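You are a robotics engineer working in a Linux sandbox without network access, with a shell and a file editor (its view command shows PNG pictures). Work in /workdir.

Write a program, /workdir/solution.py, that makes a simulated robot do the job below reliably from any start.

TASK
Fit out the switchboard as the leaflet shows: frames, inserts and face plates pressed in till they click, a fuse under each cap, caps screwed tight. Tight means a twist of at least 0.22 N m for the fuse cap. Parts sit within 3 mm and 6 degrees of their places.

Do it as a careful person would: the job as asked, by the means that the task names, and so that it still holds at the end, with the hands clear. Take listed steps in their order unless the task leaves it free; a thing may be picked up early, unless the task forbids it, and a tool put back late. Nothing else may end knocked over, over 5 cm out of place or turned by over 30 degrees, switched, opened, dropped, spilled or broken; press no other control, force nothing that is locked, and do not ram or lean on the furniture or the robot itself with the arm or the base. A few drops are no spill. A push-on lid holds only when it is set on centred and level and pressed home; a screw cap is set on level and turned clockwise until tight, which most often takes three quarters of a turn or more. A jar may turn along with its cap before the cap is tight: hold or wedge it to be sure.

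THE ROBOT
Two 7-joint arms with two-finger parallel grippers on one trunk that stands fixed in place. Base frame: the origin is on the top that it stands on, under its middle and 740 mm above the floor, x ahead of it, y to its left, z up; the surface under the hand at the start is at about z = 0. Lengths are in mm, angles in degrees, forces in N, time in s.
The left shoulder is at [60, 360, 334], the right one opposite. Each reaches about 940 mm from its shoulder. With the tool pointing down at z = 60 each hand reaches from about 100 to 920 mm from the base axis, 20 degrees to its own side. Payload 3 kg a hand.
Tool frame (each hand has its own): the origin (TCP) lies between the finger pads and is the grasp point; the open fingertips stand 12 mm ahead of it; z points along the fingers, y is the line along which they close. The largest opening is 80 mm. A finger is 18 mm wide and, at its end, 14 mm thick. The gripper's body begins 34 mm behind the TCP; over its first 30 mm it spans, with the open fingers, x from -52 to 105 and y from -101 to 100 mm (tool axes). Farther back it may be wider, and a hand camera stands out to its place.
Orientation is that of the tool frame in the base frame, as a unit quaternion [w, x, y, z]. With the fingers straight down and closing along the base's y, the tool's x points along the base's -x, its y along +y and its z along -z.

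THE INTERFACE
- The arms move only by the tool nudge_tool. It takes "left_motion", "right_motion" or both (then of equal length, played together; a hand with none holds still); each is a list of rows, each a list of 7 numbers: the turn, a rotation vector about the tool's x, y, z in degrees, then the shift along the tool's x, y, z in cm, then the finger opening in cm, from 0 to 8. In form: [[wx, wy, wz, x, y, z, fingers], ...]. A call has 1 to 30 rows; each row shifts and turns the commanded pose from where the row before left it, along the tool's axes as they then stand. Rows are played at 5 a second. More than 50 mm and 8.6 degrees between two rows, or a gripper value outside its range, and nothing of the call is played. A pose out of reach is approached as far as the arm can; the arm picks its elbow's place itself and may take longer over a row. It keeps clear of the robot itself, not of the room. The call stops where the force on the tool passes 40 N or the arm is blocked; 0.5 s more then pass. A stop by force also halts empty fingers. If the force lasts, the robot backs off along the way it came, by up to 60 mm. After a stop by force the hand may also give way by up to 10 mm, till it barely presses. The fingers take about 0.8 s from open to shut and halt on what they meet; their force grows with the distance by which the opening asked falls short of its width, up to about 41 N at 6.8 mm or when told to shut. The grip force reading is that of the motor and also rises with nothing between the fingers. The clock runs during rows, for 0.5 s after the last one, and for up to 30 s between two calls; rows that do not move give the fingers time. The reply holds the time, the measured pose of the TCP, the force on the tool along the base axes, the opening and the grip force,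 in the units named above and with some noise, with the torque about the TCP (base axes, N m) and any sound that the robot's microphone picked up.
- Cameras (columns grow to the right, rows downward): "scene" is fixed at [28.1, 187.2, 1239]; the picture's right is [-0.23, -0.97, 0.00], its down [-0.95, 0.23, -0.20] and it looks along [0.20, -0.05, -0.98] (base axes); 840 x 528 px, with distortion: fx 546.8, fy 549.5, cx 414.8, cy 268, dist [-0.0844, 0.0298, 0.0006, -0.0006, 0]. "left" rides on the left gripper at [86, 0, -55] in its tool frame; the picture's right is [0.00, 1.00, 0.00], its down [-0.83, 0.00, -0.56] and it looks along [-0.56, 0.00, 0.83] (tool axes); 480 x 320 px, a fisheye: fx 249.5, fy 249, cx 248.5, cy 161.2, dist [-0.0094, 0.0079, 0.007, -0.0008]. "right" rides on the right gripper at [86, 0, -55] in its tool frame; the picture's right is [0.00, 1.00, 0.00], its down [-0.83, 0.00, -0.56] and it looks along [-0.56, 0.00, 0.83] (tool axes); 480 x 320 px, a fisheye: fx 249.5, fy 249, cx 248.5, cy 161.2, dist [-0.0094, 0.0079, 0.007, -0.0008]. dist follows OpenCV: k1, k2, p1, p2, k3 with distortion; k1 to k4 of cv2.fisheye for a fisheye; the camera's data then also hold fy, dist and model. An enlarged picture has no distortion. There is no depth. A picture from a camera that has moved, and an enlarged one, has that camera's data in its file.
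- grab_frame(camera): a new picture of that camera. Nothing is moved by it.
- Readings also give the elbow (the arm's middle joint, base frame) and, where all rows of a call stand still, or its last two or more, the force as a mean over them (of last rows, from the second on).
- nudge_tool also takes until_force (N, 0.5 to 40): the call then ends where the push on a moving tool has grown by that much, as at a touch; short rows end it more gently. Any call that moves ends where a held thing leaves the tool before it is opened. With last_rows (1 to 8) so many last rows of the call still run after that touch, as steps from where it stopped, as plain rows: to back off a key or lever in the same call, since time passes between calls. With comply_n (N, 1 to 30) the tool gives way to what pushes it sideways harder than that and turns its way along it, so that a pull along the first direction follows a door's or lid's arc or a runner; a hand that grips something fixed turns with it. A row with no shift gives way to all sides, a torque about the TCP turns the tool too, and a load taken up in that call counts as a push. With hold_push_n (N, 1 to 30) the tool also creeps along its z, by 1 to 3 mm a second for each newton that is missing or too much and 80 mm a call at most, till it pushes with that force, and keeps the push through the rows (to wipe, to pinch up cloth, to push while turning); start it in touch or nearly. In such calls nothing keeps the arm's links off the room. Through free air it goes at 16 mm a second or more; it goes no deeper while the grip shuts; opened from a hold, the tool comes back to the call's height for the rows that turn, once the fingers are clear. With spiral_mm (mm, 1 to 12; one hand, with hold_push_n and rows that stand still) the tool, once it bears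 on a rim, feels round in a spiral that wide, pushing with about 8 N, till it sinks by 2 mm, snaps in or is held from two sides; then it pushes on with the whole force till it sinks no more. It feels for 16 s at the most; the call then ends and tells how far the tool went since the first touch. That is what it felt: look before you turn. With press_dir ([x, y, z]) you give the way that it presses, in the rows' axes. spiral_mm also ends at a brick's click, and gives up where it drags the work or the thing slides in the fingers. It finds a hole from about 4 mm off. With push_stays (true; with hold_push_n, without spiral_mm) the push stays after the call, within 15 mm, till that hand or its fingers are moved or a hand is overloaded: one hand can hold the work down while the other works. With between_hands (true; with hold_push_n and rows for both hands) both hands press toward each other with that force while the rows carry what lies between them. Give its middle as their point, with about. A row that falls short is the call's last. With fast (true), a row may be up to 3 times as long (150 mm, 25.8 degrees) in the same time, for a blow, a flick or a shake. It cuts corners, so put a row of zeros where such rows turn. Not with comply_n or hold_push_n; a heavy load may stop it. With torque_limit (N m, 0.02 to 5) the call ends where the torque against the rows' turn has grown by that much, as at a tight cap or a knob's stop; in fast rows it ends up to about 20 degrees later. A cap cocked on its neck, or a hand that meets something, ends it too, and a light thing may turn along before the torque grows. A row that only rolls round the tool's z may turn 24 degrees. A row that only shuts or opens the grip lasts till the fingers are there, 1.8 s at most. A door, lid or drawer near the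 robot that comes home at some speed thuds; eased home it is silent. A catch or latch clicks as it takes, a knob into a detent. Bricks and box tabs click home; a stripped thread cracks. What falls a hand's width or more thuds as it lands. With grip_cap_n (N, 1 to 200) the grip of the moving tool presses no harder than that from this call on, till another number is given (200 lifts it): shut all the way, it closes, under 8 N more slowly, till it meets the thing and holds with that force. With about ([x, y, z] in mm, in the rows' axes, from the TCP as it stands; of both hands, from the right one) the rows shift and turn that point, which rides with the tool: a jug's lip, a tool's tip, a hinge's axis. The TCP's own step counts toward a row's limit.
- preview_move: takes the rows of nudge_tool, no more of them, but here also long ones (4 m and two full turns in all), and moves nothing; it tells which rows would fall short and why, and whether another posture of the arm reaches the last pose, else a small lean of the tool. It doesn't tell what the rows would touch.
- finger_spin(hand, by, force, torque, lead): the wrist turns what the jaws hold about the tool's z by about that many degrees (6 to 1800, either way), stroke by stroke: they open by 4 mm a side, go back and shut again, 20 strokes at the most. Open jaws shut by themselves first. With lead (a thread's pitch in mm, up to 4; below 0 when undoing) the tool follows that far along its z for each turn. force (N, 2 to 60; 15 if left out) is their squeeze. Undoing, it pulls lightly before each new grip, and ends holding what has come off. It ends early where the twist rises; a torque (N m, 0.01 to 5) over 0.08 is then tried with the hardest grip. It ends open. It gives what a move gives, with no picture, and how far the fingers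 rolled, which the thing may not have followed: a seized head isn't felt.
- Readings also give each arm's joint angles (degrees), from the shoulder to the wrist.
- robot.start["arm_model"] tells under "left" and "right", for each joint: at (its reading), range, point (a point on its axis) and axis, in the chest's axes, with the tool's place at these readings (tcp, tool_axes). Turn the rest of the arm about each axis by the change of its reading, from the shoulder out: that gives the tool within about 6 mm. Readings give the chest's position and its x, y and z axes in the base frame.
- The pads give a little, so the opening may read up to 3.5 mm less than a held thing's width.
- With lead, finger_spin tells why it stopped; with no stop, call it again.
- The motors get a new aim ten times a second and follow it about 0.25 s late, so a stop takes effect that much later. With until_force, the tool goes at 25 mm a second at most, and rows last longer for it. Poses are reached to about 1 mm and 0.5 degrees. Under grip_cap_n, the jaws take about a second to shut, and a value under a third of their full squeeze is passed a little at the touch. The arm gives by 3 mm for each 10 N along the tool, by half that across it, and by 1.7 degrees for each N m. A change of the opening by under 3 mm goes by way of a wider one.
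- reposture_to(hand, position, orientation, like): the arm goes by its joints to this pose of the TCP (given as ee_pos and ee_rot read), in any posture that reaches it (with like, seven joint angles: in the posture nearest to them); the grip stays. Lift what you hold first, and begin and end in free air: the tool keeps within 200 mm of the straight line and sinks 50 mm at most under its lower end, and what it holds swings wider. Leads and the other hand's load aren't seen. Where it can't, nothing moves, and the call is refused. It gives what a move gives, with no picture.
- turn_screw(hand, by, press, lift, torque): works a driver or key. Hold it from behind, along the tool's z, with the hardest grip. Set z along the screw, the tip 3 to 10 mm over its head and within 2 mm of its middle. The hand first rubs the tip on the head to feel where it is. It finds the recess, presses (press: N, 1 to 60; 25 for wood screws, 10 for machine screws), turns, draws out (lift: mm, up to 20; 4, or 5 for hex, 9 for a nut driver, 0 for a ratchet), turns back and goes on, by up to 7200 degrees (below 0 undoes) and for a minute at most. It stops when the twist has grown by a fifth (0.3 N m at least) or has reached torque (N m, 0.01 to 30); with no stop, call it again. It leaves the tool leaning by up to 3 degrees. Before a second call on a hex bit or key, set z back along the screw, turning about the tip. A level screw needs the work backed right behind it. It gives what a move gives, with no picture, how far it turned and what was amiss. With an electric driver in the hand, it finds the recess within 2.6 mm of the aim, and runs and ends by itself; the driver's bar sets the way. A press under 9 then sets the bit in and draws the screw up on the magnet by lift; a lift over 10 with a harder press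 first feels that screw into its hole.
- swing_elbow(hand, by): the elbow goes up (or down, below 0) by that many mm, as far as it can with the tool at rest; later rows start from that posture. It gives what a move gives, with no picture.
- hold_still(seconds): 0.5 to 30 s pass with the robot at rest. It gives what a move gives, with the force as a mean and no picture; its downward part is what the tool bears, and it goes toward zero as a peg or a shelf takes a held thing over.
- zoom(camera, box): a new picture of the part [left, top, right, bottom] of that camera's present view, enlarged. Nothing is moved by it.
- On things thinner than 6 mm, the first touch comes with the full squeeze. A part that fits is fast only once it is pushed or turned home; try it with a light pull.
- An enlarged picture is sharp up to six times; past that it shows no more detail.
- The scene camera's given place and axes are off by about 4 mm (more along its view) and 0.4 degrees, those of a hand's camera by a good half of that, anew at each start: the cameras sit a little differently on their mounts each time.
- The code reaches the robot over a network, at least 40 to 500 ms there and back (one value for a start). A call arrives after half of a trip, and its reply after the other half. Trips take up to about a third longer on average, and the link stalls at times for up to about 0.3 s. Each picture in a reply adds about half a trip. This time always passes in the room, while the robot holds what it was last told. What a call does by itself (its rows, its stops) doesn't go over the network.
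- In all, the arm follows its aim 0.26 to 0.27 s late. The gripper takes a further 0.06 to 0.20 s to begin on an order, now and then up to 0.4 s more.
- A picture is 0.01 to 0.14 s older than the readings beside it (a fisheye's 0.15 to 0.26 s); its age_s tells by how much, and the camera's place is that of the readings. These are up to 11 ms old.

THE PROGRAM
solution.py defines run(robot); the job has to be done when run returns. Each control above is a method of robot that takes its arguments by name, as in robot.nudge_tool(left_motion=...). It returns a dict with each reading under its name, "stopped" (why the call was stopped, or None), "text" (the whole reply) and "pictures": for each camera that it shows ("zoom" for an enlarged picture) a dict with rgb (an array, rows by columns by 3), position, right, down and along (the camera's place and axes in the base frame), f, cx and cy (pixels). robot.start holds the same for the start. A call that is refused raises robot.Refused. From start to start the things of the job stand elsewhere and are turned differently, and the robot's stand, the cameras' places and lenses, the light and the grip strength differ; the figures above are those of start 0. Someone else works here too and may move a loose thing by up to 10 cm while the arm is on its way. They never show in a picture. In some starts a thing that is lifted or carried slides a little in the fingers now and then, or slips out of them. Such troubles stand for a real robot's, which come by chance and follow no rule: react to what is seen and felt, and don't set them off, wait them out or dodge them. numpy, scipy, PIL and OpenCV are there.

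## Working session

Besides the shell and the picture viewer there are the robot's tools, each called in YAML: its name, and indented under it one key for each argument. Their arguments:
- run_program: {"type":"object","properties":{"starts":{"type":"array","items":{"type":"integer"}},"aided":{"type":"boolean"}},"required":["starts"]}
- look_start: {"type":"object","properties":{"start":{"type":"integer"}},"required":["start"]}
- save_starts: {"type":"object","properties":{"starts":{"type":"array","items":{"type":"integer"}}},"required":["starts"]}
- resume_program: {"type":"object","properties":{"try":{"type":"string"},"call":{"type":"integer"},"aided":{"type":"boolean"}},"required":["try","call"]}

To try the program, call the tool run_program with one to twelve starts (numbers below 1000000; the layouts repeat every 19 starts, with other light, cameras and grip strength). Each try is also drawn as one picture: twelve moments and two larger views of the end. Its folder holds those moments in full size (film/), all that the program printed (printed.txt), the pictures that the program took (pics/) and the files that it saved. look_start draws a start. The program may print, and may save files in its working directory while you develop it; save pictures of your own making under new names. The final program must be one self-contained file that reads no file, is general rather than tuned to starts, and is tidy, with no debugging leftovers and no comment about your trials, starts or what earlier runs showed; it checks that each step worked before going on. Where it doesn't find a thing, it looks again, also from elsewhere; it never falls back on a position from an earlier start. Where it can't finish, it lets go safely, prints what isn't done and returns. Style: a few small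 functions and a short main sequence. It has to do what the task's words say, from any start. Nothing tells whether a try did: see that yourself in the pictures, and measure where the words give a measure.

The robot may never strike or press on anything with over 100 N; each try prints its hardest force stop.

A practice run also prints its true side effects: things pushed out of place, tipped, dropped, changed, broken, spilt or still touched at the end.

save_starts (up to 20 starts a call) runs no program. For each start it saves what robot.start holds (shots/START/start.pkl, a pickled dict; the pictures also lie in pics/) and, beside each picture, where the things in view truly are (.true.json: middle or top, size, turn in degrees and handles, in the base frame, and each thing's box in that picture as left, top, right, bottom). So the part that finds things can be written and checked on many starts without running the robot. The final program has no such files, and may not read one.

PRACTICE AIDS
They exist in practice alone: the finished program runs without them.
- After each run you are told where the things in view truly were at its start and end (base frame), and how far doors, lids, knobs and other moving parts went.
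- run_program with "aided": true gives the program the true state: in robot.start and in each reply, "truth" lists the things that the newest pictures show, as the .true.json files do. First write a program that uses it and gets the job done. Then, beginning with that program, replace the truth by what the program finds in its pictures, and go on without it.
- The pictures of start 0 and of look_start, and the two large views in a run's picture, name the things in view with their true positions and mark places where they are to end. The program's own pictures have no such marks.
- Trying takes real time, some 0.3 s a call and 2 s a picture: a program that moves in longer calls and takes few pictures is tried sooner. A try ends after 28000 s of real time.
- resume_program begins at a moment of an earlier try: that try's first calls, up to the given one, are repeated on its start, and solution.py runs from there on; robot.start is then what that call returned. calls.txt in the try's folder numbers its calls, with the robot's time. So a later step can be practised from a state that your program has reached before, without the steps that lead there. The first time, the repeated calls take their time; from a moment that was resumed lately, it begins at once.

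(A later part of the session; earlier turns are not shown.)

```bash
cd /workdir; cat dev/src/g_*.py dev/src/h_*.py
```

```text
# ---------------------------------------------------------------- looking round

FROM_ABOVE = ((0, 0), *product((14, 28), range(0, 360, 60)))


def viewpoints(x, y, height, stances):
    """Tool poses that aim the camera at a point of the table, leaning so far to such a side, as (cost, pose, rays)."""
    for lean, side in stances:
        aside = move(x, y, rz=side) @ move(ry=lean) @ move(z=height, rz=-side)
        rays = np.linspace(np.vstack([ring(x, y, 30), ring(x, y, height / 3)]), aside[:3, 3], 20)
        for heading in range(0, 360, 60):
            tool = aside @ move(rz=heading) @ DOWN @ move(ry=22) @ move(*-CAMERA[:3, 3])
            yield abs(lean - stances[0][0]) / 4, tool, rays


def best_view(arms, x, y, height, stances):
    """The arm and the posture that see a point with the least effort and the least in the way; or None."""
    least, best = np.inf, None
    for arm, (cost, tool, rays) in product(arms, viewpoints(x, y, height, stances)):
        if cost + 2 < least and arm.hand_gap(tool) > TRAVEL_GAP + 3:
            effort, q = arm.reach(tool)
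            if cost + effort < least:
                balls = np.vstack([forward(arm.side, q)[1][:13], arm.neighbour()[1][:13]])
                gaps = [thing.distance(rays) for thing in arm.room.fixed if thing is not arm.room.board]
                gaps.append(cdist(rays.reshape(-1, 3), balls).min(1).reshape(gaps[0].shape) - 66)
                cost += effort + 25 * (np.min(gaps, (0, 1)) < 0).mean()
                if cost < least:
                    least, best = cost, (arm, q)
    return best


def look_from(arm, posture, points):
    arm.travel(posture)
    return arm.look(points)


def look_at(arms, points, height, stances):
    """A picture of some points on the table, the arm that took it and its posture; or None."""
    for _ in range(3):
        if view := best_view(arms, *points.mean(0)[:2], height, stances):
            with suppress(Trouble):
                return look_from(*view, points), *view


def look_down(arms, x, y, height, radius):
    """A picture of the table round a point, or None."""
    view = look_at(arms, ring(x, y, radius), height, FROM_ABOVE)
    return view and view[0]


def look_round(arms, points):
    """Looks at some points from three sides."""
    sides = (list(product((36, 24), (side, side - 20, side + 20))) for side in (0, 120, 240))
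    return [view for stances in sides if (view := look_at(arms, points, 380, stances))]


def calibrate(arm, board):
    """Learn how the camera sits on the hand, and just where the board is, from looks at it from all sides."""
    sights, seen = [], []
    for heading, y in ((20, -60), (90, 40), (160, 60), (225, -20), (290, -60)):
        for x, z in ((0, 170), (60, 170), (60, 240), (120, 240), (120, 310)):
            tool = board.pose @ move(x, y, z, rz=heading) @ DOWN
            q = arm.reach(tool)[1]
            if q is not None and arm.hand_gap(tool) > TRAVEL_GAP + 3:
                middle = board.pose @ move(0, y, 50)
                pose, support = measure(picture := look_from(arm, q, apply(middle, ring(0, 0, 110))), board, (), middle, (8, 8, 6, .5, .5, 1))
                if support > .45:
                    sights.append(Sight(picture, Thing(BOARD, pose)))
                    seen.append(pose)
                    break
    if len(seen) < 3:
        raise Trouble(f'the {arm.side} camera cannot make out the board')

    def misses(x):
        placed = board.pose @ move(x[6], x[7], rz=x[8])
        return np.concatenate([x / [4, 4, 4, .4, .4, .4, 9, 9, 1] * .2] + [
            (s.pixels(s.picture.said @ inv(move(*x[:6])) @ inv(s.picture.said) @ placed) - s.pixels(pose)).ravel()
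            / s.scale / np.sqrt(len(s.points) / 4) for s, pose in zip(sights, seen)])

    x = least_squares(misses, np.zeros(9)).x
    arm.camera_fix, board.pose = move(*x[:6]), board.pose @ move(x[6], x[7], rz=x[8])


def survey(arms, room):
    """Find the table, the board, the leaflet and the loose parts."""
    for arm in arms:
        arm.rise(100)
    for arm in arms:
        arm.park()
    overviews = [arm.look(ring(350, arm.tool[1, 3] * .6, 800)) for arm in arms]
    room.find_table(overviews)
    columns, views = np.linspace(*room.table[:, 1] + [200, -200], 4), []
    for arm, overview, (outer, inner) in zip(arms, overviews, (columns[:1:-1], columns[:2])):
        arm.wood = overview.wood
        for x, y in ((130, outer), (500, outer), (500, inner), (130, inner)):
            if picture := look_down([arm], x, y, 490, 260):
                views.append((arm, picture, x, y))
    for x, y in product((320, 650), np.linspace(columns[0], columns[-1], 3)):
        if room.find_furniture([view[1] for view in views]):
            break
        if picture := look_down(arms, x, y, 520, 300):
            views.append((arms[arms[0].parked], picture, x, y))
    else:
        raise Trouble('the board and the leaflet are not to be seen')
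    for arm in arms[::-1]:
        calibrate(arm, room.board)
    for arm, picture, x, y in views:
        picture.fix = arm.camera_fix
        room.update(picture, x, y, 270)


def find(arms, room, name, cost):
    """A loose part of this name, freshly seen from above; of several, that of the least cost."""
    places = [np.array(p) for p in product((0, 220, 440, 660), np.linspace(*room.table[:, 1] + [130, -130], 6))]
    for _ in range(len(places)):
        known = min((p for p in room.loose if p.name == name), key=cost, default=None)
        if known:
            (x, y), height = known.middle[:2], 350
            room.trail.append(known.middle[:2])
        else:
            places.sort(key=lambda place: -cdist([place], room.trail[-3:] or [FOOT[:2] * [1, -1]]).min())
            (x, y), height = places.pop(), 420
        picture = look_down(arms, x, y, height, height / 2)
        seen = room.update(picture, x, y, height / 2) if picture else []
        if known in room.loose:
            room.loose.remove(known)
        seen = [p for p in seen if p.name == name and np.linalg.norm(p.middle[:2] - [x, y]) < 40]
        if seen:
            return min(seen, key=cost)
    print(f'no {name} is to be seen')


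def search_round(arms, room, part, place):
    """The pose of a stray part near a place on the table, or on the board if none is given; or None."""
    if place is None:
        views, (x, y), reach = room.views, room.board.middle[:2], 200
        pairs = [(look_from(arm, posture, room.board.corners), earlier) for earlier, arm, posture in views]
    else:
        (x, y), reach = place, 160
        views = look_round(arms, ring(x, y, 190))
        pairs = [(picture, None) for picture, _, _ in views]
    size, tried = np.ptp(bounds(part.shape), axis=0).max() / 2 + 25, [np.full(3, np.inf)]
    for pose in rough_poses(room, part.shape, pairs, x, y, reach) if len(pairs) > 1 else ():
        middle = replace(part, pose=pose).middle
        if len(tried) < 3 and cdist([middle], tried).min() > size:
            tried.append(middle)
            around = np.vstack([ring(*middle[:2], size, middle[2] + z) for z in (-20, 20)])
            closer = [(look_from(*view[1:], around), pair[1]) for view, pair in zip(views[::-1], pairs[::-1])]
            if (pose := locate(room, part.shape, closer, *middle[:2], size)) is not None:
                return pose


def recover(arms, room):
    """The stray part, looked for ever farther from where it was lost; or None."""
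    part = room.stray
    room.loose = [p for p in room.loose if p is not part]
    lost = part.middle[:2]
    places = [p for p in lost + 200 * np.array(list(product(range(-2, 3), repeat=2)))
              if (p > room.table[0] - 60).all() and (p < room.table[1] + 60).all()]
    to_board = room.board.distance(np.r_[lost, 12][None], 999.)[0] - 30
    places = sorted([None, *places], key=lambda place: to_board if place is None else np.linalg.norm(place - lost))
    for place in places[:2 if part.kind == 'fuse' else None]:
        if (pose := search_round(arms, room, part, place)) is not None:
            part.pose = pose
            room.loose.append(part)
            return part
    room.stray = None


# ---------------------------------------------------------------- taking parts and setting them down

HOVER = 55
PAD = 3.8
# For each kind: the width between the fingers and the pose of their pads on the part. It is fitted with the first.
GRIPS = {'frame': ((28.3, move(z=10.8, rz=90)), (56, move(z=10.8))),
         'insert': ((45, move(z=20.5)), (23.3, move(z=20.5, rz=90)), (25, move(z=12.5, rx=90) @ move(ry=90))),
         'plate': ((74, move(z=10.8)), (23.4, move(48.3, 0, 10.8, rz=90)), (14, move(0, 30, 10.8))),
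         'fuse': (*((12, move(z=z)) for z in (32, 4, 18)), (35.6, move(z=17.8, rx=90))),
         'cap': ((34, move(z=20.5)), (30, move(z=15, rx=90)))}
# The tilt from which each kind, let go on the table, still falls back upright.
TIPPING = {'frame': 70, 'insert': 24, 'plate': 70, 'fuse': 12, 'cap': 30}
# How high above its seat each kind comes to rest when it misses the way in.
STUCK = {'frame': 6.3, 'insert': 15, 'plate': 5.7, 'fuse': 22, 'cap': 11.5}


class Grasp(NamedTuple):
    """held is the part's pose in the tool frame. One that is not ready means setting it down and taking it again."""
    cost: float
    tool: np.ndarray = None
    held: np.ndarray = None
    ready: bool = False
    width: float = 0.
    opening: float = 80.
    hover: float = HOVER
    arm: Arm = None
    posture: np.ndarray = None


class Errand(NamedTuple):
    """What it costs each arm to bring a part to its seat, and whether the fingers have to keep high on it there."""
    costs: dict
    shallow: bool


def turns(part, step=15):
    """The turns that leave a part as it is."""
    return np.arange(0, 360, step if part.round else 180)


def fitting_grip(part):
    """The tool's pose on a part that is ready to be fitted."""
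    return GRIPS[part.kind][0][1] @ DOWN @ move(z=-PAD)


def backed_off(tool, distance):
    """A tool pose moved up square to the line along which the fingers close."""
    return move(*distance * unit([0, 0, 1] - tool[2, 1] * tool[:3, 1])) @ tool


@lru_cache(None)
def face(kind, grip):
    """Points, 1 mm apart, of the face that a finger meets in one of the grips."""
    width, pads = GRIPS[kind][grip]
    points = apply(pads, np.array(list(product(range(-60, 61), [width / 2 - .05], range(-40, 41)))))
    return points[depth(SHAPES[kind], points) < 0]


def left_tilted(part, tools):
    """The tilt that is left when a part held by these tool poses (in its frame) is stood up as far as the hand can lean."""
    x, y, z, height = tools[:, 2].T
    if part.kind == 'fuse':
        x, z, height = np.where(z > 0, (-x, -z, 35.6 - height), (x, z, height))
    out, back = np.where(x < 0, [[108], [47]], [[60], [45]])
    most = np.arctan2(back, out) + np.arcsin((height - 2) / np.hypot(out, back))
    return np.degrees(np.arccos(-z.clip(-1, 1)) - most).clip(90 * ((abs(y) > .5) | (height < 12)))


def grasps(part, shallow, twist=0):
    """Ways to take a part, the cheapest first. The closing fingers are to turn it on the table by twist."""
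    found, pose = [], move(*part.middle, rz=twist) @ move(*-part.middle) @ part.pose
    for k, (width, pads) in enumerate(GRIPS[part.kind]):
        points = face(part.kind, k)
        slides = [s for s in (0, -5, 5, -12, 12, -20, 20, -32, 32) if abs(s) <= apply(inv(pads), points)[:, 0].max() + 5.1]
        turn, flip, slide, tilt, lift = np.array(list(product(
            turns(part), (0, 180)[:k + 1], slides, np.arange(-180, 180, 7.5), (0, 3.5, 7.5)))).T
        turned = pose @ move(rz=turn)
        tools = turned @ pads @ DOWN @ move(rz=flip) @ move(slide, ry=tilt) @ move(z=-PAD)
        lean, roll = np.degrees([np.arccos(-tools[:, 2, 2].clip(-1, 1)), np.arcsin(abs(tools[:, 2, 1]).clip(0, 1))])
        turned, tools, slide, tilt, lift, lean, roll = (v[(lean < 61) & (roll < 35)] for v in (turned, tools, slide, tilt, lift, lean, roll))
        tools[:, 2, 3] += (1.7 - apply(tools, bounds(hand(width)[:2]))[..., 2].min(1)).clip(0) + lift
        some = points[::len(points) // 97 + 1]
        x, _, z = np.moveaxis(apply(inv(tools) @ turned, some), -1, 0)
        hold = ((abs(x) < 8) & (abs(z - 3) < 8.5)).mean(1) * len(points) * (4 if width in (12, 34) else 1)
        ready = (k == 0) & (tilt == 0) & (slide == 0) & (lift >= shallow) & (twist == 0)
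        tilted = left_tilted(part, inv(turned) @ tools) / TIPPING[part.kind]
        cost = (12 * ~ready + 2 * k + lean / 18 + abs(tilt).clip(0, 45) / 9 + (roll + lift) / 3 + np.sqrt(abs(slide)) / 2
                + 8 * tilted.clip(0, 1) + 25 * (tilted > 1) + 12 * (tilted > 5) + (40 - hold).clip(0) / 4)
        usable = (hold > 15) & (apply(tools, cloud(hand(width)[2:]))[..., 2].min(1) > 2)
        usable &= width < 40 or abs(twist) < 20
        columns = (v[usable] for v in (cost, tools, inv(tools) @ pose, ready))
        found += [Grasp(*row, width, round(width + 6 + abs(twist) / 2)) for row in zip(*columns)]
    return sorted(found, key=lambda grasp: grasp.cost)


def landing(room, tool, opening):
    """How far above this pose the hand comes to stand on something."""
    return next((z for z in np.arange(0, 30, .5) if room.gap(Thing(hand(round(opening)), move(z=z) @ tool)) > 0), np.inf)


def plan_errand(arms, room, part, seat):
    load = replace(part, pose=inv(fitting_grip(part)))
    high = landing(room, seat @ fitting_grip(part), GRIPS[part.kind][0][0] + 4)
    return Errand({arm: min(plan_delivery(arm, load, seat, turns(part, 45))[0], 40) for arm in arms}, high > STUCK[part.kind] - 2)


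def plan_grasp(room, errand, options, limit=np.inf):
    """The best of some grasps for either arm; its arm is None if there is none that costs less than the limit."""
    best, least = Grasp(limit), min(errand.costs.values())
    for n, grasp in enumerate(options):
        if grasp.cost + least + 2 + n / 150 > best.cost:
            break
        openings = {min(80, grasp.opening + spare) for spare in (0, 6)}
        gap, opening = max((room.gap(Thing(hand(opening), grasp.tool)), opening) for opening in openings)
        if gap < 1.2:
            continue
        risk = 2 * max(2.7 - gap, 0) + 7 * sum(np.linalg.norm(unmove(inv(m) @ grasp.tool)) < 25 for m in room.mishaps)
        for hover, (arm, onward) in product((HOVER, HOVER / 2), errand.costs.items()):
            cost, above = grasp.cost + risk + 3 * (hover < HOVER) + (onward if grasp.ready else least), backed_off(grasp.tool, hover)
            if cost + 2 < best.cost and room.gap(Thing(hand(opening), above)) > 4:
                effort, posture = arm.reach(above, grasp.tool)
                if cost + effort < best.cost:
                    best = grasp._replace(cost=cost + effort, opening=opening, hover=hover, arm=arm, posture=posture)
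    return best


def plan_delivery(arm, load, target, headings):
    """How an arm best brings a load to a pose, as (cost, posture above it, the pose turned by one of the headings)."""
    best = np.inf, None, None
    for heading in headings:
        pose = move(*target[:3, 3], rz=heading) @ move(*-target[:3, 3]) @ target
        tool = pose @ inv(load.pose)
        if arm.room.gap(Thing(hand(80)[4:], tool)) > 2:
            best = min(best, (*arm.reach(move(z=HOVER) @ tool, tool), pose), key=lambda b: b[0])
    return best


def approach(arm, tool):
    """Come down to a tool pose from above it, ready to stop at a touch."""
    arm.go(backed_off(tool, np.clip(arm.aim[2, 3] - tool[2, 3], 0, 40)))
    if arm.glide(backed_off(tool, 1), 4., until_force=5) and arm.tool[2, 3] > tool[2, 3] + 3:
        raise Trouble(f'something is in the way of the {arm.side} hand')
    arm.go(tool)


def pick(room, part, grasp):
    """Look at a part closely, take it and lift it."""
    arm, name = grasp.arm, part.name
    room.mishaps.append(grasp.tool)
    arm.grip(grasp.opening)
    picture = look_from(arm, grasp.posture, np.vstack([part.corners, ring(*part.middle[:2], 45, part.middle[2])]))
    pose, support = measure(picture, part, [room.board, *room.fitted, *room.loose], *slack(part, 7, 8))
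    if support < .4:
        raise Trouble(f'the {name} is not where it was seen')
    tool, part.pose = pose @ inv(part.pose) @ grasp.tool, pose
    if part is not room.stray:
        part.colour = part.colour.merge(colour_of(picture, part))
    if part.name != name:
        raise Trouble(f'what looked like a {name} is a {part.name}')
    room.stray = part
    approach(arm, tool)
    arm.grip(0)
    if abs(arm.width + 1 - grasp.width) > 3:
        arm.grip(grasp.opening)
        raise Trouble(f'the {name} is not between the fingers')
    x, _, z = (inv(arm.tool) @ tool)[:3, 3]
    arm.load, part.pose, room.stray, room.clicked = part, move(x, 0, z) @ grasp.held, None, False
    if part.kind == 'fuse' and part.pose[2, 2] > 0:
        part.pose = part.pose @ move(z=35.6, rx=180)
    room.loose.remove(part)
    room.mishaps.pop()
    arm.rise(grasp.hover)


def study(arm, target):
    """See whether the load has slid in the fingers; returns the picture, which shows the target too, and the load."""
    held = replace(arm.load, pose=arm.tool @ arm.load.pose)
    picture = arm.look(np.vstack([held.corners, replace(held, pose=target).corners, ring(*target[:2, 3], 45, 50)]))
    for span, most in (((3, 1, 0, .1, .1, .3), 2.5), ((.1, 1, 10, .1, 12, .3), 10), ((12, .6, 12, .5, 40, .5), 30)):
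        pose, support = measure(picture, held, (), arm.tool @ move(z=5), span)
        if support > .5 and np.linalg.norm(apply(pose, cloud(held.shape)) - held.points, axis=1).mean() < most:
            if span[2]:
                arm.load.pose = inv(arm.tool) @ pose
                arm.load.pose[1, 3] -= (inv(arm.tool) @ pose @ inv(held.pose) @ arm.tool)[1, 3]
            return picture, replace(held, pose=pose)
    raise Trouble(f'it is not clear how the {held.name} sits in the fingers')


def settled(part):
    """The pose in which a part comes to rest when it is let go on the table."""
    up = part.pose[2, :3]
    if up[2] > np.cos(np.radians(TIPPING[part.kind])):
        side = [0, 0, 1]
    elif up[2] < -.7 or TIPPING[part.kind] > 45:
        side = [0, 0, -1]
    else:
        side = up * [1, 1, 0] * (part.round or abs(up) == abs(up[:2]).max())
    pose = part.pose @ move(0, 0, 0, *Rotation.align_vectors([up], [side])[0].as_rotvec(degrees=True))
    return move(z=-apply(pose, cloud(part.shape))[:, 2].min()) @ pose


def resting(load):
    """The load as the hand best puts it on the table at the origin, and as it will then come to rest."""
    options = []
    for lean in range(-64, 65):
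        turn = DOWN @ move(ry=lean)
        points = apply(turn, load.points)
        tool = move(*-points.mean(0)[:2], -points[:, 2].min()) @ turn
        held = tool @ load.pose
        rest, dip = settled(replace(load, pose=held)), max(1.4 - Thing(hand(80), tool).points[:, 2].min(), 0)
        options.append((100 * (dip - rest[2, 2]) + np.linalg.norm(unmove(inv(held) @ rest)[3:]) + abs(lean) / 10, held, rest))
    return min(options, key=lambda option: option[0])[1:]


def free_places(arm, room, part, errand):
    """Moves that take a part at the origin to free places, the best first: near, and handy for the arm that goes on."""
    x, y, heading = np.mgrid[160:660:30, room.table[0, 1] + 100:room.table[1, 1] - 100:30, :360:45].reshape(3, -1)
    places, spots = move(x, y, rz=heading), np.stack([x, y], 1)
    points = apply(places, part.points[::len(part.points) // 40 + 1])
    free = np.min([*(thing.distance(points).min(1) for thing in room), cdist(room.trail[-3:], spots).min(0)], 0)
    sides = arm.side, min(errand.costs, key=errand.costs.get).side
    awkward = abs(cdist([apply(MIRROR[side], FOOT[None])[0, :2] for side in sides], spots) - 520).max(0)
    cost = awkward + np.linalg.norm(spots - arm.tool[:2, 3], axis=1) / 4 - 4 * free + random.uniform(0, 40, len(x))
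    return places[np.argsort(cost + 1e4 * (free < 16))]


def plan_set_down(arm, room, seat):
    """Where to put the load so that it is easily taken on to a seat: the posture above, the pose let go and that at rest."""
    load, errand = arm.load, plan_errand((arm, arm.other), room, arm.load, seat)
    held, rest = resting(load)
    options = grasps(replace(load, pose=rest), errand.shallow)
    options = [grasp for grasp in options if grasp.ready] or options[:120]
    floor, least, best = min(errand.costs.values()) + options[0].cost, 90, None
    for n, place in enumerate(free_places(arm, room, replace(load, pose=rest), errand)):
        if least < 12 + n * max(len(options) / 100, .1) and best:
            break
        if room.gap(Thing(hand(round(arm.width + 10)), move(z=3) @ place @ held @ inv(load.pose))) < 1:
            continue
        cost, posture, _ = plan_delivery(arm, load, place @ held, [0])
        if cost < least:
            moved = [grasp._replace(tool=place @ grasp.tool) for grasp in options]
            again = plan_grasp(room, errand, moved, floor + min(least - cost, 30))
            cost += again.cost - floor + 20 * (again.arm is None)
        if cost < least:
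            least, best = cost, (posture, place @ held, place @ rest)
    if best is None:
        raise Trouble(f'there is no room to put the {load.name} down')
    return best


def set_down(arm, room, seat):
    """Put the load on a free piece of the table, upright if the grip allows."""
    posture, target, rest = plan_set_down(arm, room, seat)
    arm.travel(posture)
    sure = False
    with suppress(Trouble):
        study(arm, target)
        sure = target[2, 2] > .99
    if arm.load:
        tool = target @ inv(arm.load.pose)
        arm.go(move(z=HOVER - 15) @ tool)
        arm.lower(tool[2, 3] + 5, 4, 4)
        sure &= abs(arm.lower(tool[2, 3] - 3, 3) - 3) < 2.9
        part = arm.let_go()
        part.pose, room.stray = rest, None if sure or part.kind == 'fuse' else part
        room.loose.append(part)
    arm.rise(HOVER)
```

```bash
cd /workdir; cat dev/src/i_*.py dev/tail.py dev/inj.py dev/off.py
```

```text
# ---------------------------------------------------------------- the job

# For each kind: the opening with which the finger tips press on it, and the height at which they do.
PRESS = {'frame': (12, 11), 'insert': (30, 25), 'plate': (52, 9), 'fuse': (0, 36), 'cap': (8, 30)}
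INSERTS = (('socket', 'socket', 'socket'), ('switch', 'pilot lamp', 'switch'), ('blank', 'bell push', 'blank'))
# Each step names a part and the seats that it may go to. The plates look alike, but each clicks on one box only;
# the middle one comes last, as a wrong plate could not be taken out from between the others.
STEPS = (*((f'{colour} frame', [(0, y, 44)]) for colour, y in zip(('black', 'grey', 'green'), BOXES)),
         *((name, [(x, y, 39)]) for names, y in zip(INSERTS, BOXES) for name, x in zip(names, SLOTS)),
         *(('plate', [(0, y, 52) for y in boxes]) for boxes in (BOXES[::2], BOXES[::2], BOXES[1:2])),
         *(('fuse', [(x, y, 24)]) for x, y in HOLDERS),
         *(('cap', [(x, y, 34)]) for x, y in HOLDERS))


def aim_at(arm, room, seat):
    """The seat as it is seen from above it, together with the load."""
    picture, held = study(arm, seat)
    things = [room.board, *(part for part in room.fitted if np.linalg.norm(part.middle - seat[:3, 3]) < 110)]
    sights = [Sight(picture, thing, [held, *things]) for thing in things]
    poses, sights = zip(*((thing.pose, sight) for thing, sight in zip(things, sights) if len(sight.points)))
    return settle(sights, poses, move(*seat[:3, 3]), (1.5, 1.5, .05, .05, .05, .3)) @ seat


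def push_in(arm, seat, lowest):
    """Lower the load straight into its seat, feeling for the way if it meets a rim; True if it went in."""
    stuck, tool = STUCK[arm.load.kind], seat @ inv(arm.load.pose)
    approach(arm, move(z=max(stuck, lowest) + 2.5) @ tool)
    if lowest < stuck - 2:
        arm.go(move(z=stuck - 2) @ tool)
        if arm.force[2] > 3:
            arm.feel(8)
    arm.lower(tool[2, 3] + lowest - 4, 8, 1.5)
    return arm.tool[2, 3] - tool[2, 3] < max(min(stuck - 2.5, 8), lowest + 1.5)


def hook_on(arm, seat, lowest):
    """Put a plate over the inserts: one end first, then drawn back against them, then level; True if it went down."""
    tilted = lambda y: seat @ move(3.5, y, 16, ry=3) @ move(z=-6.5) @ inv(arm.load.pose)
    approach(arm, tilted(0))
    arm.follow([tilted(y) for y in np.r_[[0] * 4, 2 * np.sin(np.linspace(0, 2 * np.pi, 19))]], hold_push_n=3)
    arm.glide(move(*-8 * seat[:3, 0]) @ arm.aim, .5, hold_push_n=3, until_force=6)
    window = arm.aim @ arm.load.pose @ move(z=6.5)
    arm.glide(window @ move(ry=-3) @ inv(window) @ arm.aim, hold_push_n=3)
    arm.press(8)
    x, _, z = (inv(seat) @ arm.tool @ arm.load.pose)[:3, 3]
    return z < lowest + 2 and (abs(x) < 2 or z < 2)


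def put_in(arm, room, seat):
    """Lower the load into its seat as far as the fingers can follow; returns the seat as it was seen."""
    stuck = STUCK[arm.load.kind]
    _, posture, seat = plan_delivery(arm, arm.load, seat, turns(arm.load, 45))
    if posture is None:
        raise Misfit(f'the {arm.side} arm cannot bring the {arm.load.name} to its place')
    arm.travel(posture)
    for _ in range(3):
        arm.go(move(z=stuck + 20) @ seat @ inv(arm.load.pose))
        seen = aim_at(arm, room, seat)
        lowest = landing(room, seen @ inv(arm.load.pose), arm.width + 4)
        if lowest > stuck + 3:
            break
        if (hook_on if arm.load.kind == 'plate' else push_in)(arm, seen, lowest) or room.clicked:
            if not (lowest or arm.load.round or room.clicked):
                arm.press(20)
                if not room.clicked:
                    arm.rise(HOVER)
                    raise Misfit(f'this {arm.load.name} does not click here')
            return seen
        arm.rise(stuck + 10)
    raise Trouble(f'the {arm.load.name} does not go in')


def squared_up(arm, part):
    """The fitting grip on a part that is nearest to the tool's pose."""
    tools = part.pose @ move(rz=turns(part, 1)) @ fitting_grip(part)
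    return min(tools, key=lambda tool: np.linalg.norm(tool[:3, :3] - arm.tool[:3, :3]))


def touch(arm, part):
    """Bring the finger tips down on a part; returns how much higher it stands than it should."""
    (opening, top), stuck = PRESS[part.kind], STUCK[part.kind]
    tool = move(z=top + TIP - fitting_grip(part)[2, 3]) @ squared_up(arm, part)
    arm.rise(tool[2, 3] + stuck + 4 - arm.tool[2, 3])
    arm.grip(opening)
    arm.go(move(z=stuck + 2) @ tool)
    return arm.lower(tool[2, 3] - 4, 6, 1.5) - 4


def press_home(arm, part):
    """Press a part down until it clicks; True if it has."""
    if not arm.room.clicked and touch(arm, part) > 2 and not arm.room.clicked:
        arm.feel(5)
    if not arm.room.clicked:
        arm.press(20)
    return arm.room.clicked


def stands_in(arm, fuse):
    return abs(touch(arm, fuse)) < 2


def screw_tight(arm, cap):
    """Screw a cap down; True if it got tight and is all the way down. One that is tight too soon is undone."""
    tight = False
    for _ in range(6):
        height = touch(arm, cap)
        if tight and height < 1 or not -2 < height < 8:
            return -2 < height < 1
        arm.rise(5)
        arm.grip(44)
        approach(arm, move(z=height) @ squared_up(arm, cap))
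        tight = arm.spin(-1260 + 180 * height) if tight else arm.spin(180 * height + 150)
    return False


def fasten(arm, room, part, seat):
    """Make fast a part that lies in its seat."""
    room.stray = part
    if not {'fuse': stands_in, 'cap': screw_tight}.get(part.kind, press_home)(arm, part):
        raise Trouble(f'the {part.name} does not hold')
    room.stray, part.pose = None, seat
    room.fitted.append(part)


def install(arm, room, seats):
    """Fit the load to the first of these seats that takes it."""
    for seat in seats:
        with suppress(Misfit):
            seen = put_in(arm, room, seat)
            part = arm.let_go()
            part.pose = seen
            return fasten(arm, room, part, seat)
    raise Trouble(f'this {arm.load.name} does not fit')


def finish_in_place(arms, room, part, seat):
    """Make fast a part that has come to lie in its seat by itself."""
    load = replace(part, pose=inv(fitting_grip(part)))
    (_, posture, part.pose), arm = min(((plan_delivery(arm, load, seat, turns(part, 45)), arm) for arm in arms), key=lambda p: p[0][0])
    if posture is None:
        raise Trouble(f'the {part.name} cannot be reached')
    arm.travel(posture)
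    room.loose.remove(part)
    fasten(arm, room, part, seat)


def take_and_fit(arms, room, part, seats):
    """Take a part and fit it, or else only take it so that it can be set down better; True once it is fitted."""
    errand = plan_errand(arms, room, part, seats[0])
    grasp = plan_grasp(room, errand, grasps(part, errand.shallow))
    seat = min(seats, key=lambda seat: np.linalg.norm(seat[:3, 3] - part.pose[:3, 3]))
    seated = part.pose[2, 2] > .98 and (abs(seat[:3, 3] - part.pose[:3, 3]) < (2.5, 2.5, 8)).all()
    if seated and (room.clicked or part.round or grasp.arm is None):
        finish_in_place(arms, room, part, seat)
        return True
    for twist in (15, -15, 30, -30, 45, -45):
        grasp = grasp if grasp.arm else plan_grasp(room, errand, grasps(part, errand.shallow, twist))
    if grasp.arm is None:
        raise Trouble(f'the {part.name} cannot be reached')
    pick(room, part, grasp)
    if grasp.ready:
        install(grasp.arm, room, seats)
    return grasp.ready


def do_step(arms, room, name, places):
    """Fetch a part and fit it to one of these places on the board, beginning anew where that goes wrong."""
    seats = [room.board.pose @ move(*place) for place in places]
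    seats = [seat for seat in seats if not any(np.allclose(seat, part.pose) for part in room.fitted)]
    cost = lambda part: np.linalg.norm(part.middle - seats[0][:3, 3]) + 2000 * (max(.5 - part.score, 0) + part.failures)
    room.views = []
    for _ in range(20):
        part = None
        try:
            free_hands(arms, room, seats[0])
            room.views = room.views or look_round(arms, room.board.corners)
            part = room.stray and recover(arms, room) or find(arms, room, name, cost)
            if part is None:
                break
            if take_and_fit(arms, room, part, seats):
                return
        except Trouble as why:
            print(f'{why}; trying again')
            if part:
                part.failures += 1
    raise Trouble(f'the {name} could not be fitted')


def free_hands(arms, room, seat):
    """Lift the hands off the work and put down what they hold."""
    for arm in arms:
        if arm.hand_gap(arm.tool) < 8 or room.stray and not arm.parked:
            arm.rise(HOVER)
        if arm.load:
            set_down(arm, room, seat)


def run(robot):
    room, steps = Room(), list(STEPS)
    left, right = arms = Arm(robot, 'left', room), Arm(robot, 'right', room)
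    left.other, right.other = right, left
    try:
        survey(arms, room)
        while steps:
            do_step(arms, room, *steps[0])
            steps.pop(0)
    except Trouble as why:
        print(f'Stopped: {why}. Not fitted: {", ".join(name for name, _ in steps)}.')
    with suppress(Trouble):
        free_hands(arms, room, room.board and room.board.pose)
        for arm in arms:
            arm.park()


# ================================================================ DEV TAIL
import time as _time, pickle as _pickle, traceback as _tb, resource as _res
np.set_printoptions(precision=2, suppress=True, linewidth=200)
_S = dict(t=0, n=0, k=0, arms=None, room=None, log=[])
def _log(*a):
    _S['log'].append(f"[{_S['n']:3d} {_S['t']:6.1f}] " + ' '.join(str(x) for x in a))
    open('log.txt', 'w').write('\n'.join(_S['log']) + '\n')
class _Robot:
    def __init__(s, r): s.r = r; s.start = r.start; s.Refused = r.Refused
    def __getattr__(s, name):
        def call(**k):
            try: r = getattr(s.r, name)(**k)
            except s.r.Refused as e:
                _log('REFUSED', name, e, [a.joints for a in _S['arms'] if a.side == k.get('hand')], np.array(k.get('like', [])), np.array(k.get('position', []))); raise
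            if r.get('truth'): _S['truth'] = r['truth']
            _S['n'] += 1; _S['t'] = r.get('time_s', _S['t'])
            side = k.get('hand') or ('left' if 'left_motion' in k else 'right')
            extra = [l for l in r['text'].split('\n') if l and not l.startswith(('left_', 'right_', 'left joint', 'right joint', 'chest', 'time_s', 'head', 'stops so', 'stopped'))]
            if name != 'zoom' and (r['stopped'] or extra or k.get('until_force') or _S.get('ref') is not None and r[side + '_ee_pos'][2] < _S['ref'][2] + 26):
                _log('   ', name[:6], side[0], *(f'{a[:6]}={b}' for a, b in k.items() if a in ('until_force', 'spiral_mm', 'by')), *(['rel', (r[side + '_ee_pos'] - _S['ref']).round(1)] if _S.get('ref') is not None else [r[side + '_ee_pos']]), 'F', r[side + '_contact_force'], 'w', r[side + '_grip_width'], (r['stopped'] or '').replace('the force on the tool', 'F').replace('stopped in row', 'row').replace(f' ({side} hand)', '')[:34], *[e[:150].replace(f'the {side} tool went since the first touch', 'went') for e in extra])
            return r
        return call
def _overlay(tag, picture, pairs):
    im = cv2.resize((picture.shade / 16) ** 2, None, fx=2, fy=2).clip(0, 255).astype('u1')[..., ::-1].copy()
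    for sight, pose, col in pairs:
        for u in sight.pixels(pose): cv2.circle(im, tuple(((u + .5) * 2 * 16 - 8).round().astype(int).tolist()), 20, col, -1, cv2.LINE_AA, 4)
    _S['k'] += 1; cv2.imwrite(f"o{_S['n']:03d}_{_S['k']}_{tag}.jpg", im)
def _wrap(name):
    def deco(f):
        inner = globals()[name]; globals()[name] = lambda *a, **k: f(inner, *a, **k)
    return deco
@_wrap('measure')
def _(f, picture, thing, others, pivot, span):
    pose, sup = f(picture, thing, others, pivot, span)
    if thing.shape is not BOARD: _log('  measure', getattr(thing, 'name', 'board'), unmove(inv(pivot) @ pose @ inv(thing.pose) @ pivot), 'sup %.2f' % sup)
    s = Sight(picture, Thing(thing.shape, pose), others)
    if len(s.points): _overlay(getattr(thing, 'kind', 'board'), picture, [(s, pose, (0, 255, 255))])
    return pose, sup
@_wrap('colour_of')
def _(f, picture, part):
    c = f(picture, part)
    if c.groove is not None and part.kind == 'insert': _log('  colour', np.array(c))
    return c
@_wrap('aim_at')
def _(f, arm, room, seat):
    seen = f(arm, room, seat); _S['ref'] = (seen @ inv(arm.load.pose))[:3, 3]; _log('  seat', unmove(inv(seat) @ seen), 'level %.1f' % _S['ref'][2]); return seen
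@_wrap('settle')
def _(f, sights, poses, pivot, spread):
    m = f(sights, poses, pivot, spread)
    if spread[2] == .05: _overlay('seat', sights[0].picture, [(s, m @ p, (255, 0, 255)) for s, p in zip(sights, poses)])
    return m
@_wrap('calibrate')
def _(f, arm, board):
    f(arm, board); _log('calibrated', arm.side, unmove(arm.camera_fix), unmove(board.pose))
_init = Picture.__init__
def _pinit(self, data, fix, fingers, wood=None):
    _init(self, data, fix, fingers, wood); self.raw = ({k: v for k, v in data.items() if k != 'rgb'}, data['rgb'], wood); self.raw[0].setdefault('truth', _S.get('truth'))
Picture.__init__ = _pinit
def _plainpic(p): return p and (p.raw[0], cv2.imencode('.png', p.raw[1])[1], p.raw[2], p.fix, [tuple(q) for q in p.fingers.shape], p.fingers.pose)
def _unpic(t): return t and Picture({**t[0], 'rgb': cv2.imdecode(t[1], 1)}, t[3], Thing(tuple(Prism(*q) for q in t[4]), t[5]), t[2])
def _state(arms, room):
    plain = lambda ps: [(p.kind, p.pose, p.score, tuple(p.colour)) for p in ps]
    return dict(n=_S['n'], t=_S['t'], fixed=[([tuple(q) for q in t.shape], t.pose) for t in room.fixed], table=room.table, floor=room.floor, loose=plain(room.loose), fitted=plain(room.fitted),
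        trail=room.trail, arms=[(a.camera_fix, a.wood, a.opening) for a in arms], joints=[a.joints for a in arms])
def _restore(d, arms, room):
    room.fixed[3:] = [Thing(tuple(Prism(*q) for q in s), p) for s, p in d['fixed'][3:]]; room.board = room.fixed[5]; room.board.shape = BOARD
    room.table, room.floor, room.trail = d['table'], d['floor'], d['trail']
    room.loose, room.fitted = ([Part(SHAPES[k], p, k, s, Colour(*c)) for k, p, s, c in d[key]] for key in ('loose', 'fitted'))
    for a, v in zip(arms, d['arms']): a.camera_fix, a.wood, a.opening = v
@_wrap('survey')
def _(f, arms, room):
    _S['arms'], _S['room'] = arms, room
    if arms[0].robot.start['time_s'] > 0:
        d = _pickle.load(open('/workdir/resume.pkl', 'rb')); _S['n'] = d['n']
        _restore(d, arms, room)
        _S['skip'] = len(room.fitted)
    else: f(arms, room)
    _log('survey', [(p.name, p.middle[:2].round().tolist(), round(float(p.score), 2)) for p in room.loose])
@_wrap('look_down')
def _(f, arms, x, y, h, r):
    p = f(arms, x, y, h, r); _log('  look', round(x), round(y), None if p is None else p.pose[:3, 3].round()); return p
@_wrap('find')
def _(f, arms, room, name, cost):
    _S['ref'] = None; p = f(arms, room, name, cost); p and _log('found', p.name, unmove(p.pose).round(1), 'score %.2f' % p.score, np.array(p.colour, float)); return p
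@_wrap('take_and_fit')
def _(f, arms, room, part, seats):
    _S['cpu'] = _time.process_time(); return f(arms, room, part, seats)
@_wrap('pick')
def _(f, room, part, g):
    _log('  grasp', g.arm.side, 'cost %.0f' % g.cost, 'w', g.width, g.opening, 'ready' if g.ready else 'STAGE', 'z', g.tool[:3, 2], 'hover', g.hover, g.posture.round(), 'cpu %.1f' % (_time.process_time() - _S['cpu'])); return f(room, part, g)
@_wrap('plan_set_down')
def _(f, *a):
    t = _time.process_time(); r = f(*a); _log('  plan down cpu %.1f' % (_time.process_time() - t), r[0].round()); return r
@_wrap('set_down')
def _(f, arm, room, seat):
    _S['ref'] = None; f(arm, room, seat); _log('  set down', unmove(room.loose[-1].pose).round(1), 'UNSURE' if room.stray else '')
@_wrap('touch')
def _(f, arm, part):
    h = f(arm, part); _log('  touch', part.name, '%.1f' % h, 'clicked' if arm.room.clicked else ''); return h
@_wrap('recover')
def _(f, arms, room):
    _S['ref'] = None; _log('RECOVER', room.stray.name, unmove(room.stray.pose).round(1)); p = f(arms, room); p and _log('recovered', unmove(p.pose).round(1), 'middle', p.middle); return p
@_wrap('rough_poses')
def _(f, room, shape, pairs, x, y, reach):
    if reach > 100 and room.stray:
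        _S['k'] += 1; part = room.stray
        _pickle.dump(dict(state=_state(_S['arms'], room), kind=part.kind, colour=tuple(part.colour), pose=part.pose, pairs=[(_plainpic(a), _plainpic(b)) for a, b in pairs], where=(x, y, reach)), open(f"rough{_S['n']:03d}.pkl", 'wb'))
    r = f(room, shape, pairs, x, y, reach)
    if reach > 100 and room.stray: _log('  rough', round(x), round(y), len(pairs), r and Thing(shape, r[0]).middle.round())
    return r
@_wrap('locate')
def _(f, room, shape, pairs, x, y, reach):
    part = room.stray
    if not part: return f(room, shape, pairs, x, y, reach)
    _pickle.dump(dict(state=_state(_S['arms'], room), kind=part.kind, colour=tuple(part.colour), pose=part.pose, pairs=[(_plainpic(a), _plainpic(b)) for a, b in pairs], where=(x, y, reach)), open(f"locate{_S['n']:03d}.pkl", 'wb'))
    t = _time.process_time(); pose = f(room, shape, pairs, x, y, reach)
    near = [(q['name'][:8], q['centre'], q.get('tilt', 0)) for q in _S.get('truth') or [] if np.hypot(q['centre'][0] - x, q['centre'][1] - y) < 40]
    _log('  locate', round(x), round(y), None if pose is None else (Thing(shape, pose).middle.round(), 'tilt %.0f' % np.degrees(np.arccos(pose[2, 2].clip(-1, 1)))), 'cpu %.0f' % (_time.process_time() - t), near)
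    if pose is not None:
        for p, _ in pairs:
            s = Sight(p, Thing(shape, pose), [room.board, *room.fitted])
            if len(s.points): _overlay('stray', p, [(s, pose, (0, 0, 255))])
    return pose
_route = Arm.route
def _proute(self, goal, count):
    t = _time.process_time(); way = _route(self, goal, count); t = _time.process_time() - t
    if way is None or t > 3: _log('  route', self.side, count, 'NONE' if way is None else len(way), 'cpu %.1f' % t, self.joints, goal, self.other.joints, self.load and self.load.name)
    return way
Arm.route = _proute
@_wrap('do_step')
def _(f, arms, room, name, places):
    if _S.get('skip'): _S['skip'] -= 1; return
    _log('STEP', name, places[0], 'rss', _res.getrusage(0).ru_maxrss // 1024)
    _pickle.dump(_state(arms, room), open(f'state{len(room.fitted):02d}.pkl', 'wb'))
    f(arms, room, name, places)
_print = print
def print(*a): _log('PRINT', *a)
@_wrap('run')
def _(f, robot):
    t = _time.time()
    try: f(_Robot(robot))
    except Exception: _log(_tb.format_exc()); raise
    _print('fitted', len(_S['room'].fitted), 'calls', _S['n'], 'sim', _S['t'], 'real', round(_time.time() - t), 'cpu', round(_time.process_time()), 'rss', _res.getrusage(0).ru_maxrss // 1024)

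# ---- dev only: parts are let go on the way, to practise finding them again
_rep = Arm.reposture
def _rng(room): return _S.setdefault('rng', np.random.default_rng(int(abs(room.board.pose[0, 3]) * 1000)))
def _irep(self, tool, like):
    if self.load and _S.get('drops', 0) > 0 and _rng(self.room).random() < .4:
        _S['drops'] -= 1
        q = self.joints + _rng(self.room).uniform(0.1, 1) * (like - self.joints)
        if abs(like - self.joints).max() > 6: _rep(self, forward(self.side, q)[0], q)
        _log('INJECT', self.tool[:3, 3])
        self.opening = min(80, self.width + 8); load, self.load = self.load, None
        self.follow([self.aim]); self.load = load
        self.check_load('left the tool')
    return _rep(self, tool, like)
Arm.reposture = _irep
@_wrap('do_step')
def _(f, arms, room, name, places):
    _S['drops'] = int(_rng(room).random() < {'fuse': .7, 'cap': .7, 'plate': .1}.get(name, .12))
    f(arms, room, name, places)
"""offline helpers: rebuild arms/room from a saved state, load saved locate inputs"""
import sys, pickle, time, glob, os
sys.path.insert(0, '/workdir'); os.chdir('/tmp')
from solution import *
import solution as S
from builtins import print
def mk(d):
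    room = Room(); arms = []
    for k, side in enumerate(('left', 'right')):
        a = Arm.__new__(Arm); a.robot, a.side, a.room = None, side, room
        a.opening, a.load, a.camera_fix, a.wood, a.way = 80., None, move(), None, []
        a.dead_ends = [np.full(7, np.inf)]; a.joints = PARKED.copy(); a.tool = a.aim = forward(side, PARKED)[0]; a.width = 80
        arms.append(a)
    arms[0].other, arms[1].other = arms[1], arms[0]
    S._restore(d, arms, room); S._S['arms'] = arms
    return arms, room
def case(f):
    d = pickle.load(open(f if f[0] == '/' else glob.glob('/workdir/runs/' + f)[0], 'rb')); arms, room = mk(d['state'])
    part = Part(SHAPES[d['kind']], d['pose'], d['kind'], .5, Colour(*d['colour']))
    return arms, room, part, [(S._unpic(a), S._unpic(b)) for a, b in d['pairs']], d['where']
def rgb(p): return ((p.shade / 16) ** 2).clip(0, 255).astype('u1')
def sheet(ims, cols, name, w=520):
    ims = [np.dstack([(i * 255).clip(0, 255).astype('u1')] * 3) if i.ndim == 2 else i for i in ims]
    ims = [cv2.resize(i, (w, int(w * i.shape[0] / i.shape[1])), interpolation=cv2.INTER_AREA) for i in ims]
    h = max(i.shape[0] for i in ims); ims = [np.pad(i, ((0, h - i.shape[0]), (0, 2), (0, 0))) for i in ims]
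    ims += [0 * ims[0]] * (-len(ims) % cols)
    cv2.imwrite(name, np.vstack([np.hstack(ims[k:k + cols]) for k in range(0, len(ims), cols)])[..., ::-1])
```

```bash
cd /workdir; cat dev/ed.py; cat dev/log dev/py; grep -H "locate\|RECOVER" runs/041_start*/log.txt | grep -A1 "RECOVER cap" | grep locate | cut -c1-260
```

```text
def sub(p, a, b):
    import glob
    f = glob.glob('/workdir/dev/src/' + p + '*')[0] if p[0] != '/' else p
    s = open(f).read(); assert s.count(a) == 1, (s.count(a), a); open(f, 'w').write(s.replace(a, b))
def between(p, a, b, new):
    import glob
    f = glob.glob('/workdir/dev/src/' + p + '*')[0] if p[0] != '/' else p
    s = open(f).read(); i = s.index(a); j = s.index(b, i) if b else len(s); open(f, 'w').write(s[:i] + new + s[j:])
#!/bin/bash
# log RUN FROM TO [grep -v pattern]
cat /workdir/runs/$1*/log.txt | awk -F'[][]' -v a=$2 -v b=$3 '{split($2,c," "); if (c[1]>=a && c[1]<=b) print}' | grep -Ev "${4:-  look}" | sed -E 's/ +/ /g; s/\[ /[/g; s/ \]/]/g; s/^\[([0-9]+) [0-9.]+\]/\1/' | cut -c1-190
#!/bin/bash
export PYTHONPATH=/workdir/dev:$PYTHONPATH MALLOC_TRIM_THRESHOLD_=2000000000 MALLOC_MMAP_THRESHOLD_=1000000000 OPENBLAS_NUM_THREADS=1
exec timeout 560 python "$@"
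runs/041_start63/log.txt:[1116 2230.7]   locate 367 -75 (array([367., -75.,  16.]), 'tilt 90') cpu 17 []
runs/041_start63/log.txt:[1151 2317.6]   locate 365 -75 (array([366., -74.,  13.]), 'tilt 178') cpu 6 []
runs/041_start63/log.txt:[1184 2388.7]   locate 277 -113 (array([ 278., -112.,   16.]), 'tilt 89') cpu 6 []
runs/041_start63/log.txt:[1285 2662.6]   locate 285 -32 (array([285., -33.,  12.]), 'tilt 180') cpu 6 []
runs/041_start63/log.txt:[1319 2737.1]   locate 337 -72 (array([338., -71.,  13.]), 'tilt 179') cpu 6 []
runs/041_start63/log.txt:[1350 2805.3]   locate 309 -101 (array([ 309., -100.,   13.]), 'tilt 179') cpu 7 []
runs/041_start63/log.txt:[1383 2877.1]   locate 249 -131 (array([ 249., -130.,   13.]), 'tilt 180') cpu 6 []
runs/041_start63/log.txt:[1418 2968.3]   locate 198 -138 (array([ 198., -137.,   18.]), 'tilt 90') cpu 19 []
runs/041_start65/log.txt:[1012 1936.9]   locate 220 -49 (array([221., -49.,  13.]), 'tilt 177') cpu 6 []
runs/041_start65/log.txt:[1045 2014.3]   locate 320 -109 (array([ 321., -109.,   16.]), 'tilt 89') cpu 19 []
runs/041_start66/log.txt:[974 1860.5]   locate 549 -463 (array([ 548., -462.,   14.]), 'tilt 179') cpu 7 []
runs/041_start66/log.txt:[1008 1941.8]   locate 440 35 (array([440.,  35.,  17.]), 'tilt 89') cpu 17 []
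runs/041_start66/log.txt:[1040 2022.7]   locate 458 10 (array([460.,  10.,  13.]), 'tilt 179') cpu 16 []
runs/041_start66/log.txt:[1073 2103.1]   locate 490 -26 (array([490., -25.,  13.]), 'tilt 179') cpu 5 []
runs/041_start66/log.txt:[1104 2166.7]   locate 519 4 (array([520.,   4.,  13.]), 'tilt 179') cpu 17 []
runs/041_start66/log.txt:[1137 2247.0]   locate 429 35 (array([430.,  36.,  13.]), 'tilt 179') cpu 18 []
runs/041_start66/log.txt:[1168 2323.3]   locate 459 6 (array([460.,   7.,  13.]), 'tilt 180') cpu 17 []
runs/041_start66/log.txt:[1201 2412.7]   locate 478 41 (array([479.,  41.,  17.]), 'tilt 88') cpu 19 []
runs/041_start66/log.txt:[1278 2635.7]   locate 377 -337 (array([ 378., -335.,   49.]), 'tilt 178') cpu 6 [('cartridg', [378.0, -336.0, 42.0], 0)]
runs/041_start66/log.txt:[1308 2707.7]   locate 378 -334 (array([ 378., -335.,   49.]), 'tilt 178') cpu 20 [('cartridg', [378.0, -336.0, 42.0], 0)]
runs/041_start66/log.txt:[1338 2797.6]   locate 379 -334 (array([ 378., -335.,   49.]), 'tilt 178') cpu 7 [('cartridg', [378.0, -336.0, 42.0], 0)]
runs/041_start66/log.txt:[1368 2872.7]   locate 378 -334 (array([ 378., -335.,   49.]), 'tilt 179') cpu 8 [('cartridg', [378.0, -336.0, 42.0], 0)]
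runs/041_start67/log.txt:[845 1434.1]   locate 544 136 (array([541., 136.,  12.]), 'tilt 179') cpu 5 []
runs/041_start67/log.txt:[881 1501.2]   locate 347 -75 (array([347., -74.,  16.]), 'tilt 88') cpu 16 []
runs/041_start68/log.txt:[1146 2333.1]   locate 379 53 (array([378.,  57.,  54.]), 'tilt 156') cpu 6 [('cartridg', [378.0, 63.0, 42.0], 0)]
runs/041_start68/log.txt:[1179 2403.1]   locate 339 -86 (array([339., -86.,  16.]), 'tilt 89') cpu 5 []
runs/041_start70/log.txt:[1375 2795.7]   locate 427 -312 (array([ 426., -313.,   17.]), 'tilt 90') cpu 18 []
runs/041_start70/log.txt:[1416 2897.4]   locate 516 120 (array([516., 122.,  13.]), 'tilt 179') cpu 7 []
runs/041_start70/log.txt:[1453 2977.4]   locate 559 207 (array([560., 207.,  16.]), 'tilt 89') cpu 19 []
runs/041_start70/log.txt:[1490 3063.4]   locate 590 267 (array([590., 268.,  13.]), 'tilt 179') cpu 6 []
runs/041_start70/log.txt:[1523 3130.9]   locate 580 329 (array([581., 329.,  13.]), 'tilt 179') cpu 6 []
runs/041_start70/log.txt:[1559 3206.6]   locate 581 386 (array([581., 387.,  13.]), 'tilt 180') cpu 5 []
runs/041_start70/log.txt:[1594 3278.5]   locate 589 439 (array([587., 439.,  17.]), 'tilt 90') cpu 16 []
runs/041_start71/log.txt:[1111 2010.2]   locate 383 68 (array([378.,  64.,  53.]), 'tilt 179') cpu 21 [('cartridg', [378.0, 63.0, 42.0], 0)]
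runs/041_start71/log.txt:[1141 2092.8]   locate 172 151 (array([174., 152.,  17.]), 'tilt 89') cpu 5 []
runs/041_start71/log.txt:[1182 2173.6]   locate 190 115 (array([190., 115.,  13.]), 'tilt 179') cpu 18 []
runs/041_start71/log.txt:[1218 2262.8]   locate 160 107 (array([160., 107.,  17.]), 'tilt 90') cpu 16 []
runs/041_start71/log.txt:[1258 2356.3]   locate 164 112 (array([166., 112.,  17.]), 'tilt 92') cpu 16 []
runs/041_start71/log.txt:[1298 2446.9]   locate 545 -182 (array([ 545., -183.,   15.]), 'tilt 178') cpu 5 []
runs/041_start71/log.txt:[1337 2519.1]   locate 551 -235 (array([ 551., -235.,   14.]), 'tilt 178') cpu 16 []
runs/041_start71/log.txt:[1378 2607.6]   locate 581 -296 (array([ 580., -296.,   14.]), 'tilt 179') cpu 5 []
runs/041_start71/log.txt:[1417 2679.7]   locate 594 -357 (array([ 593., -356.,   17.]), 'tilt 90') cpu 14 []
```

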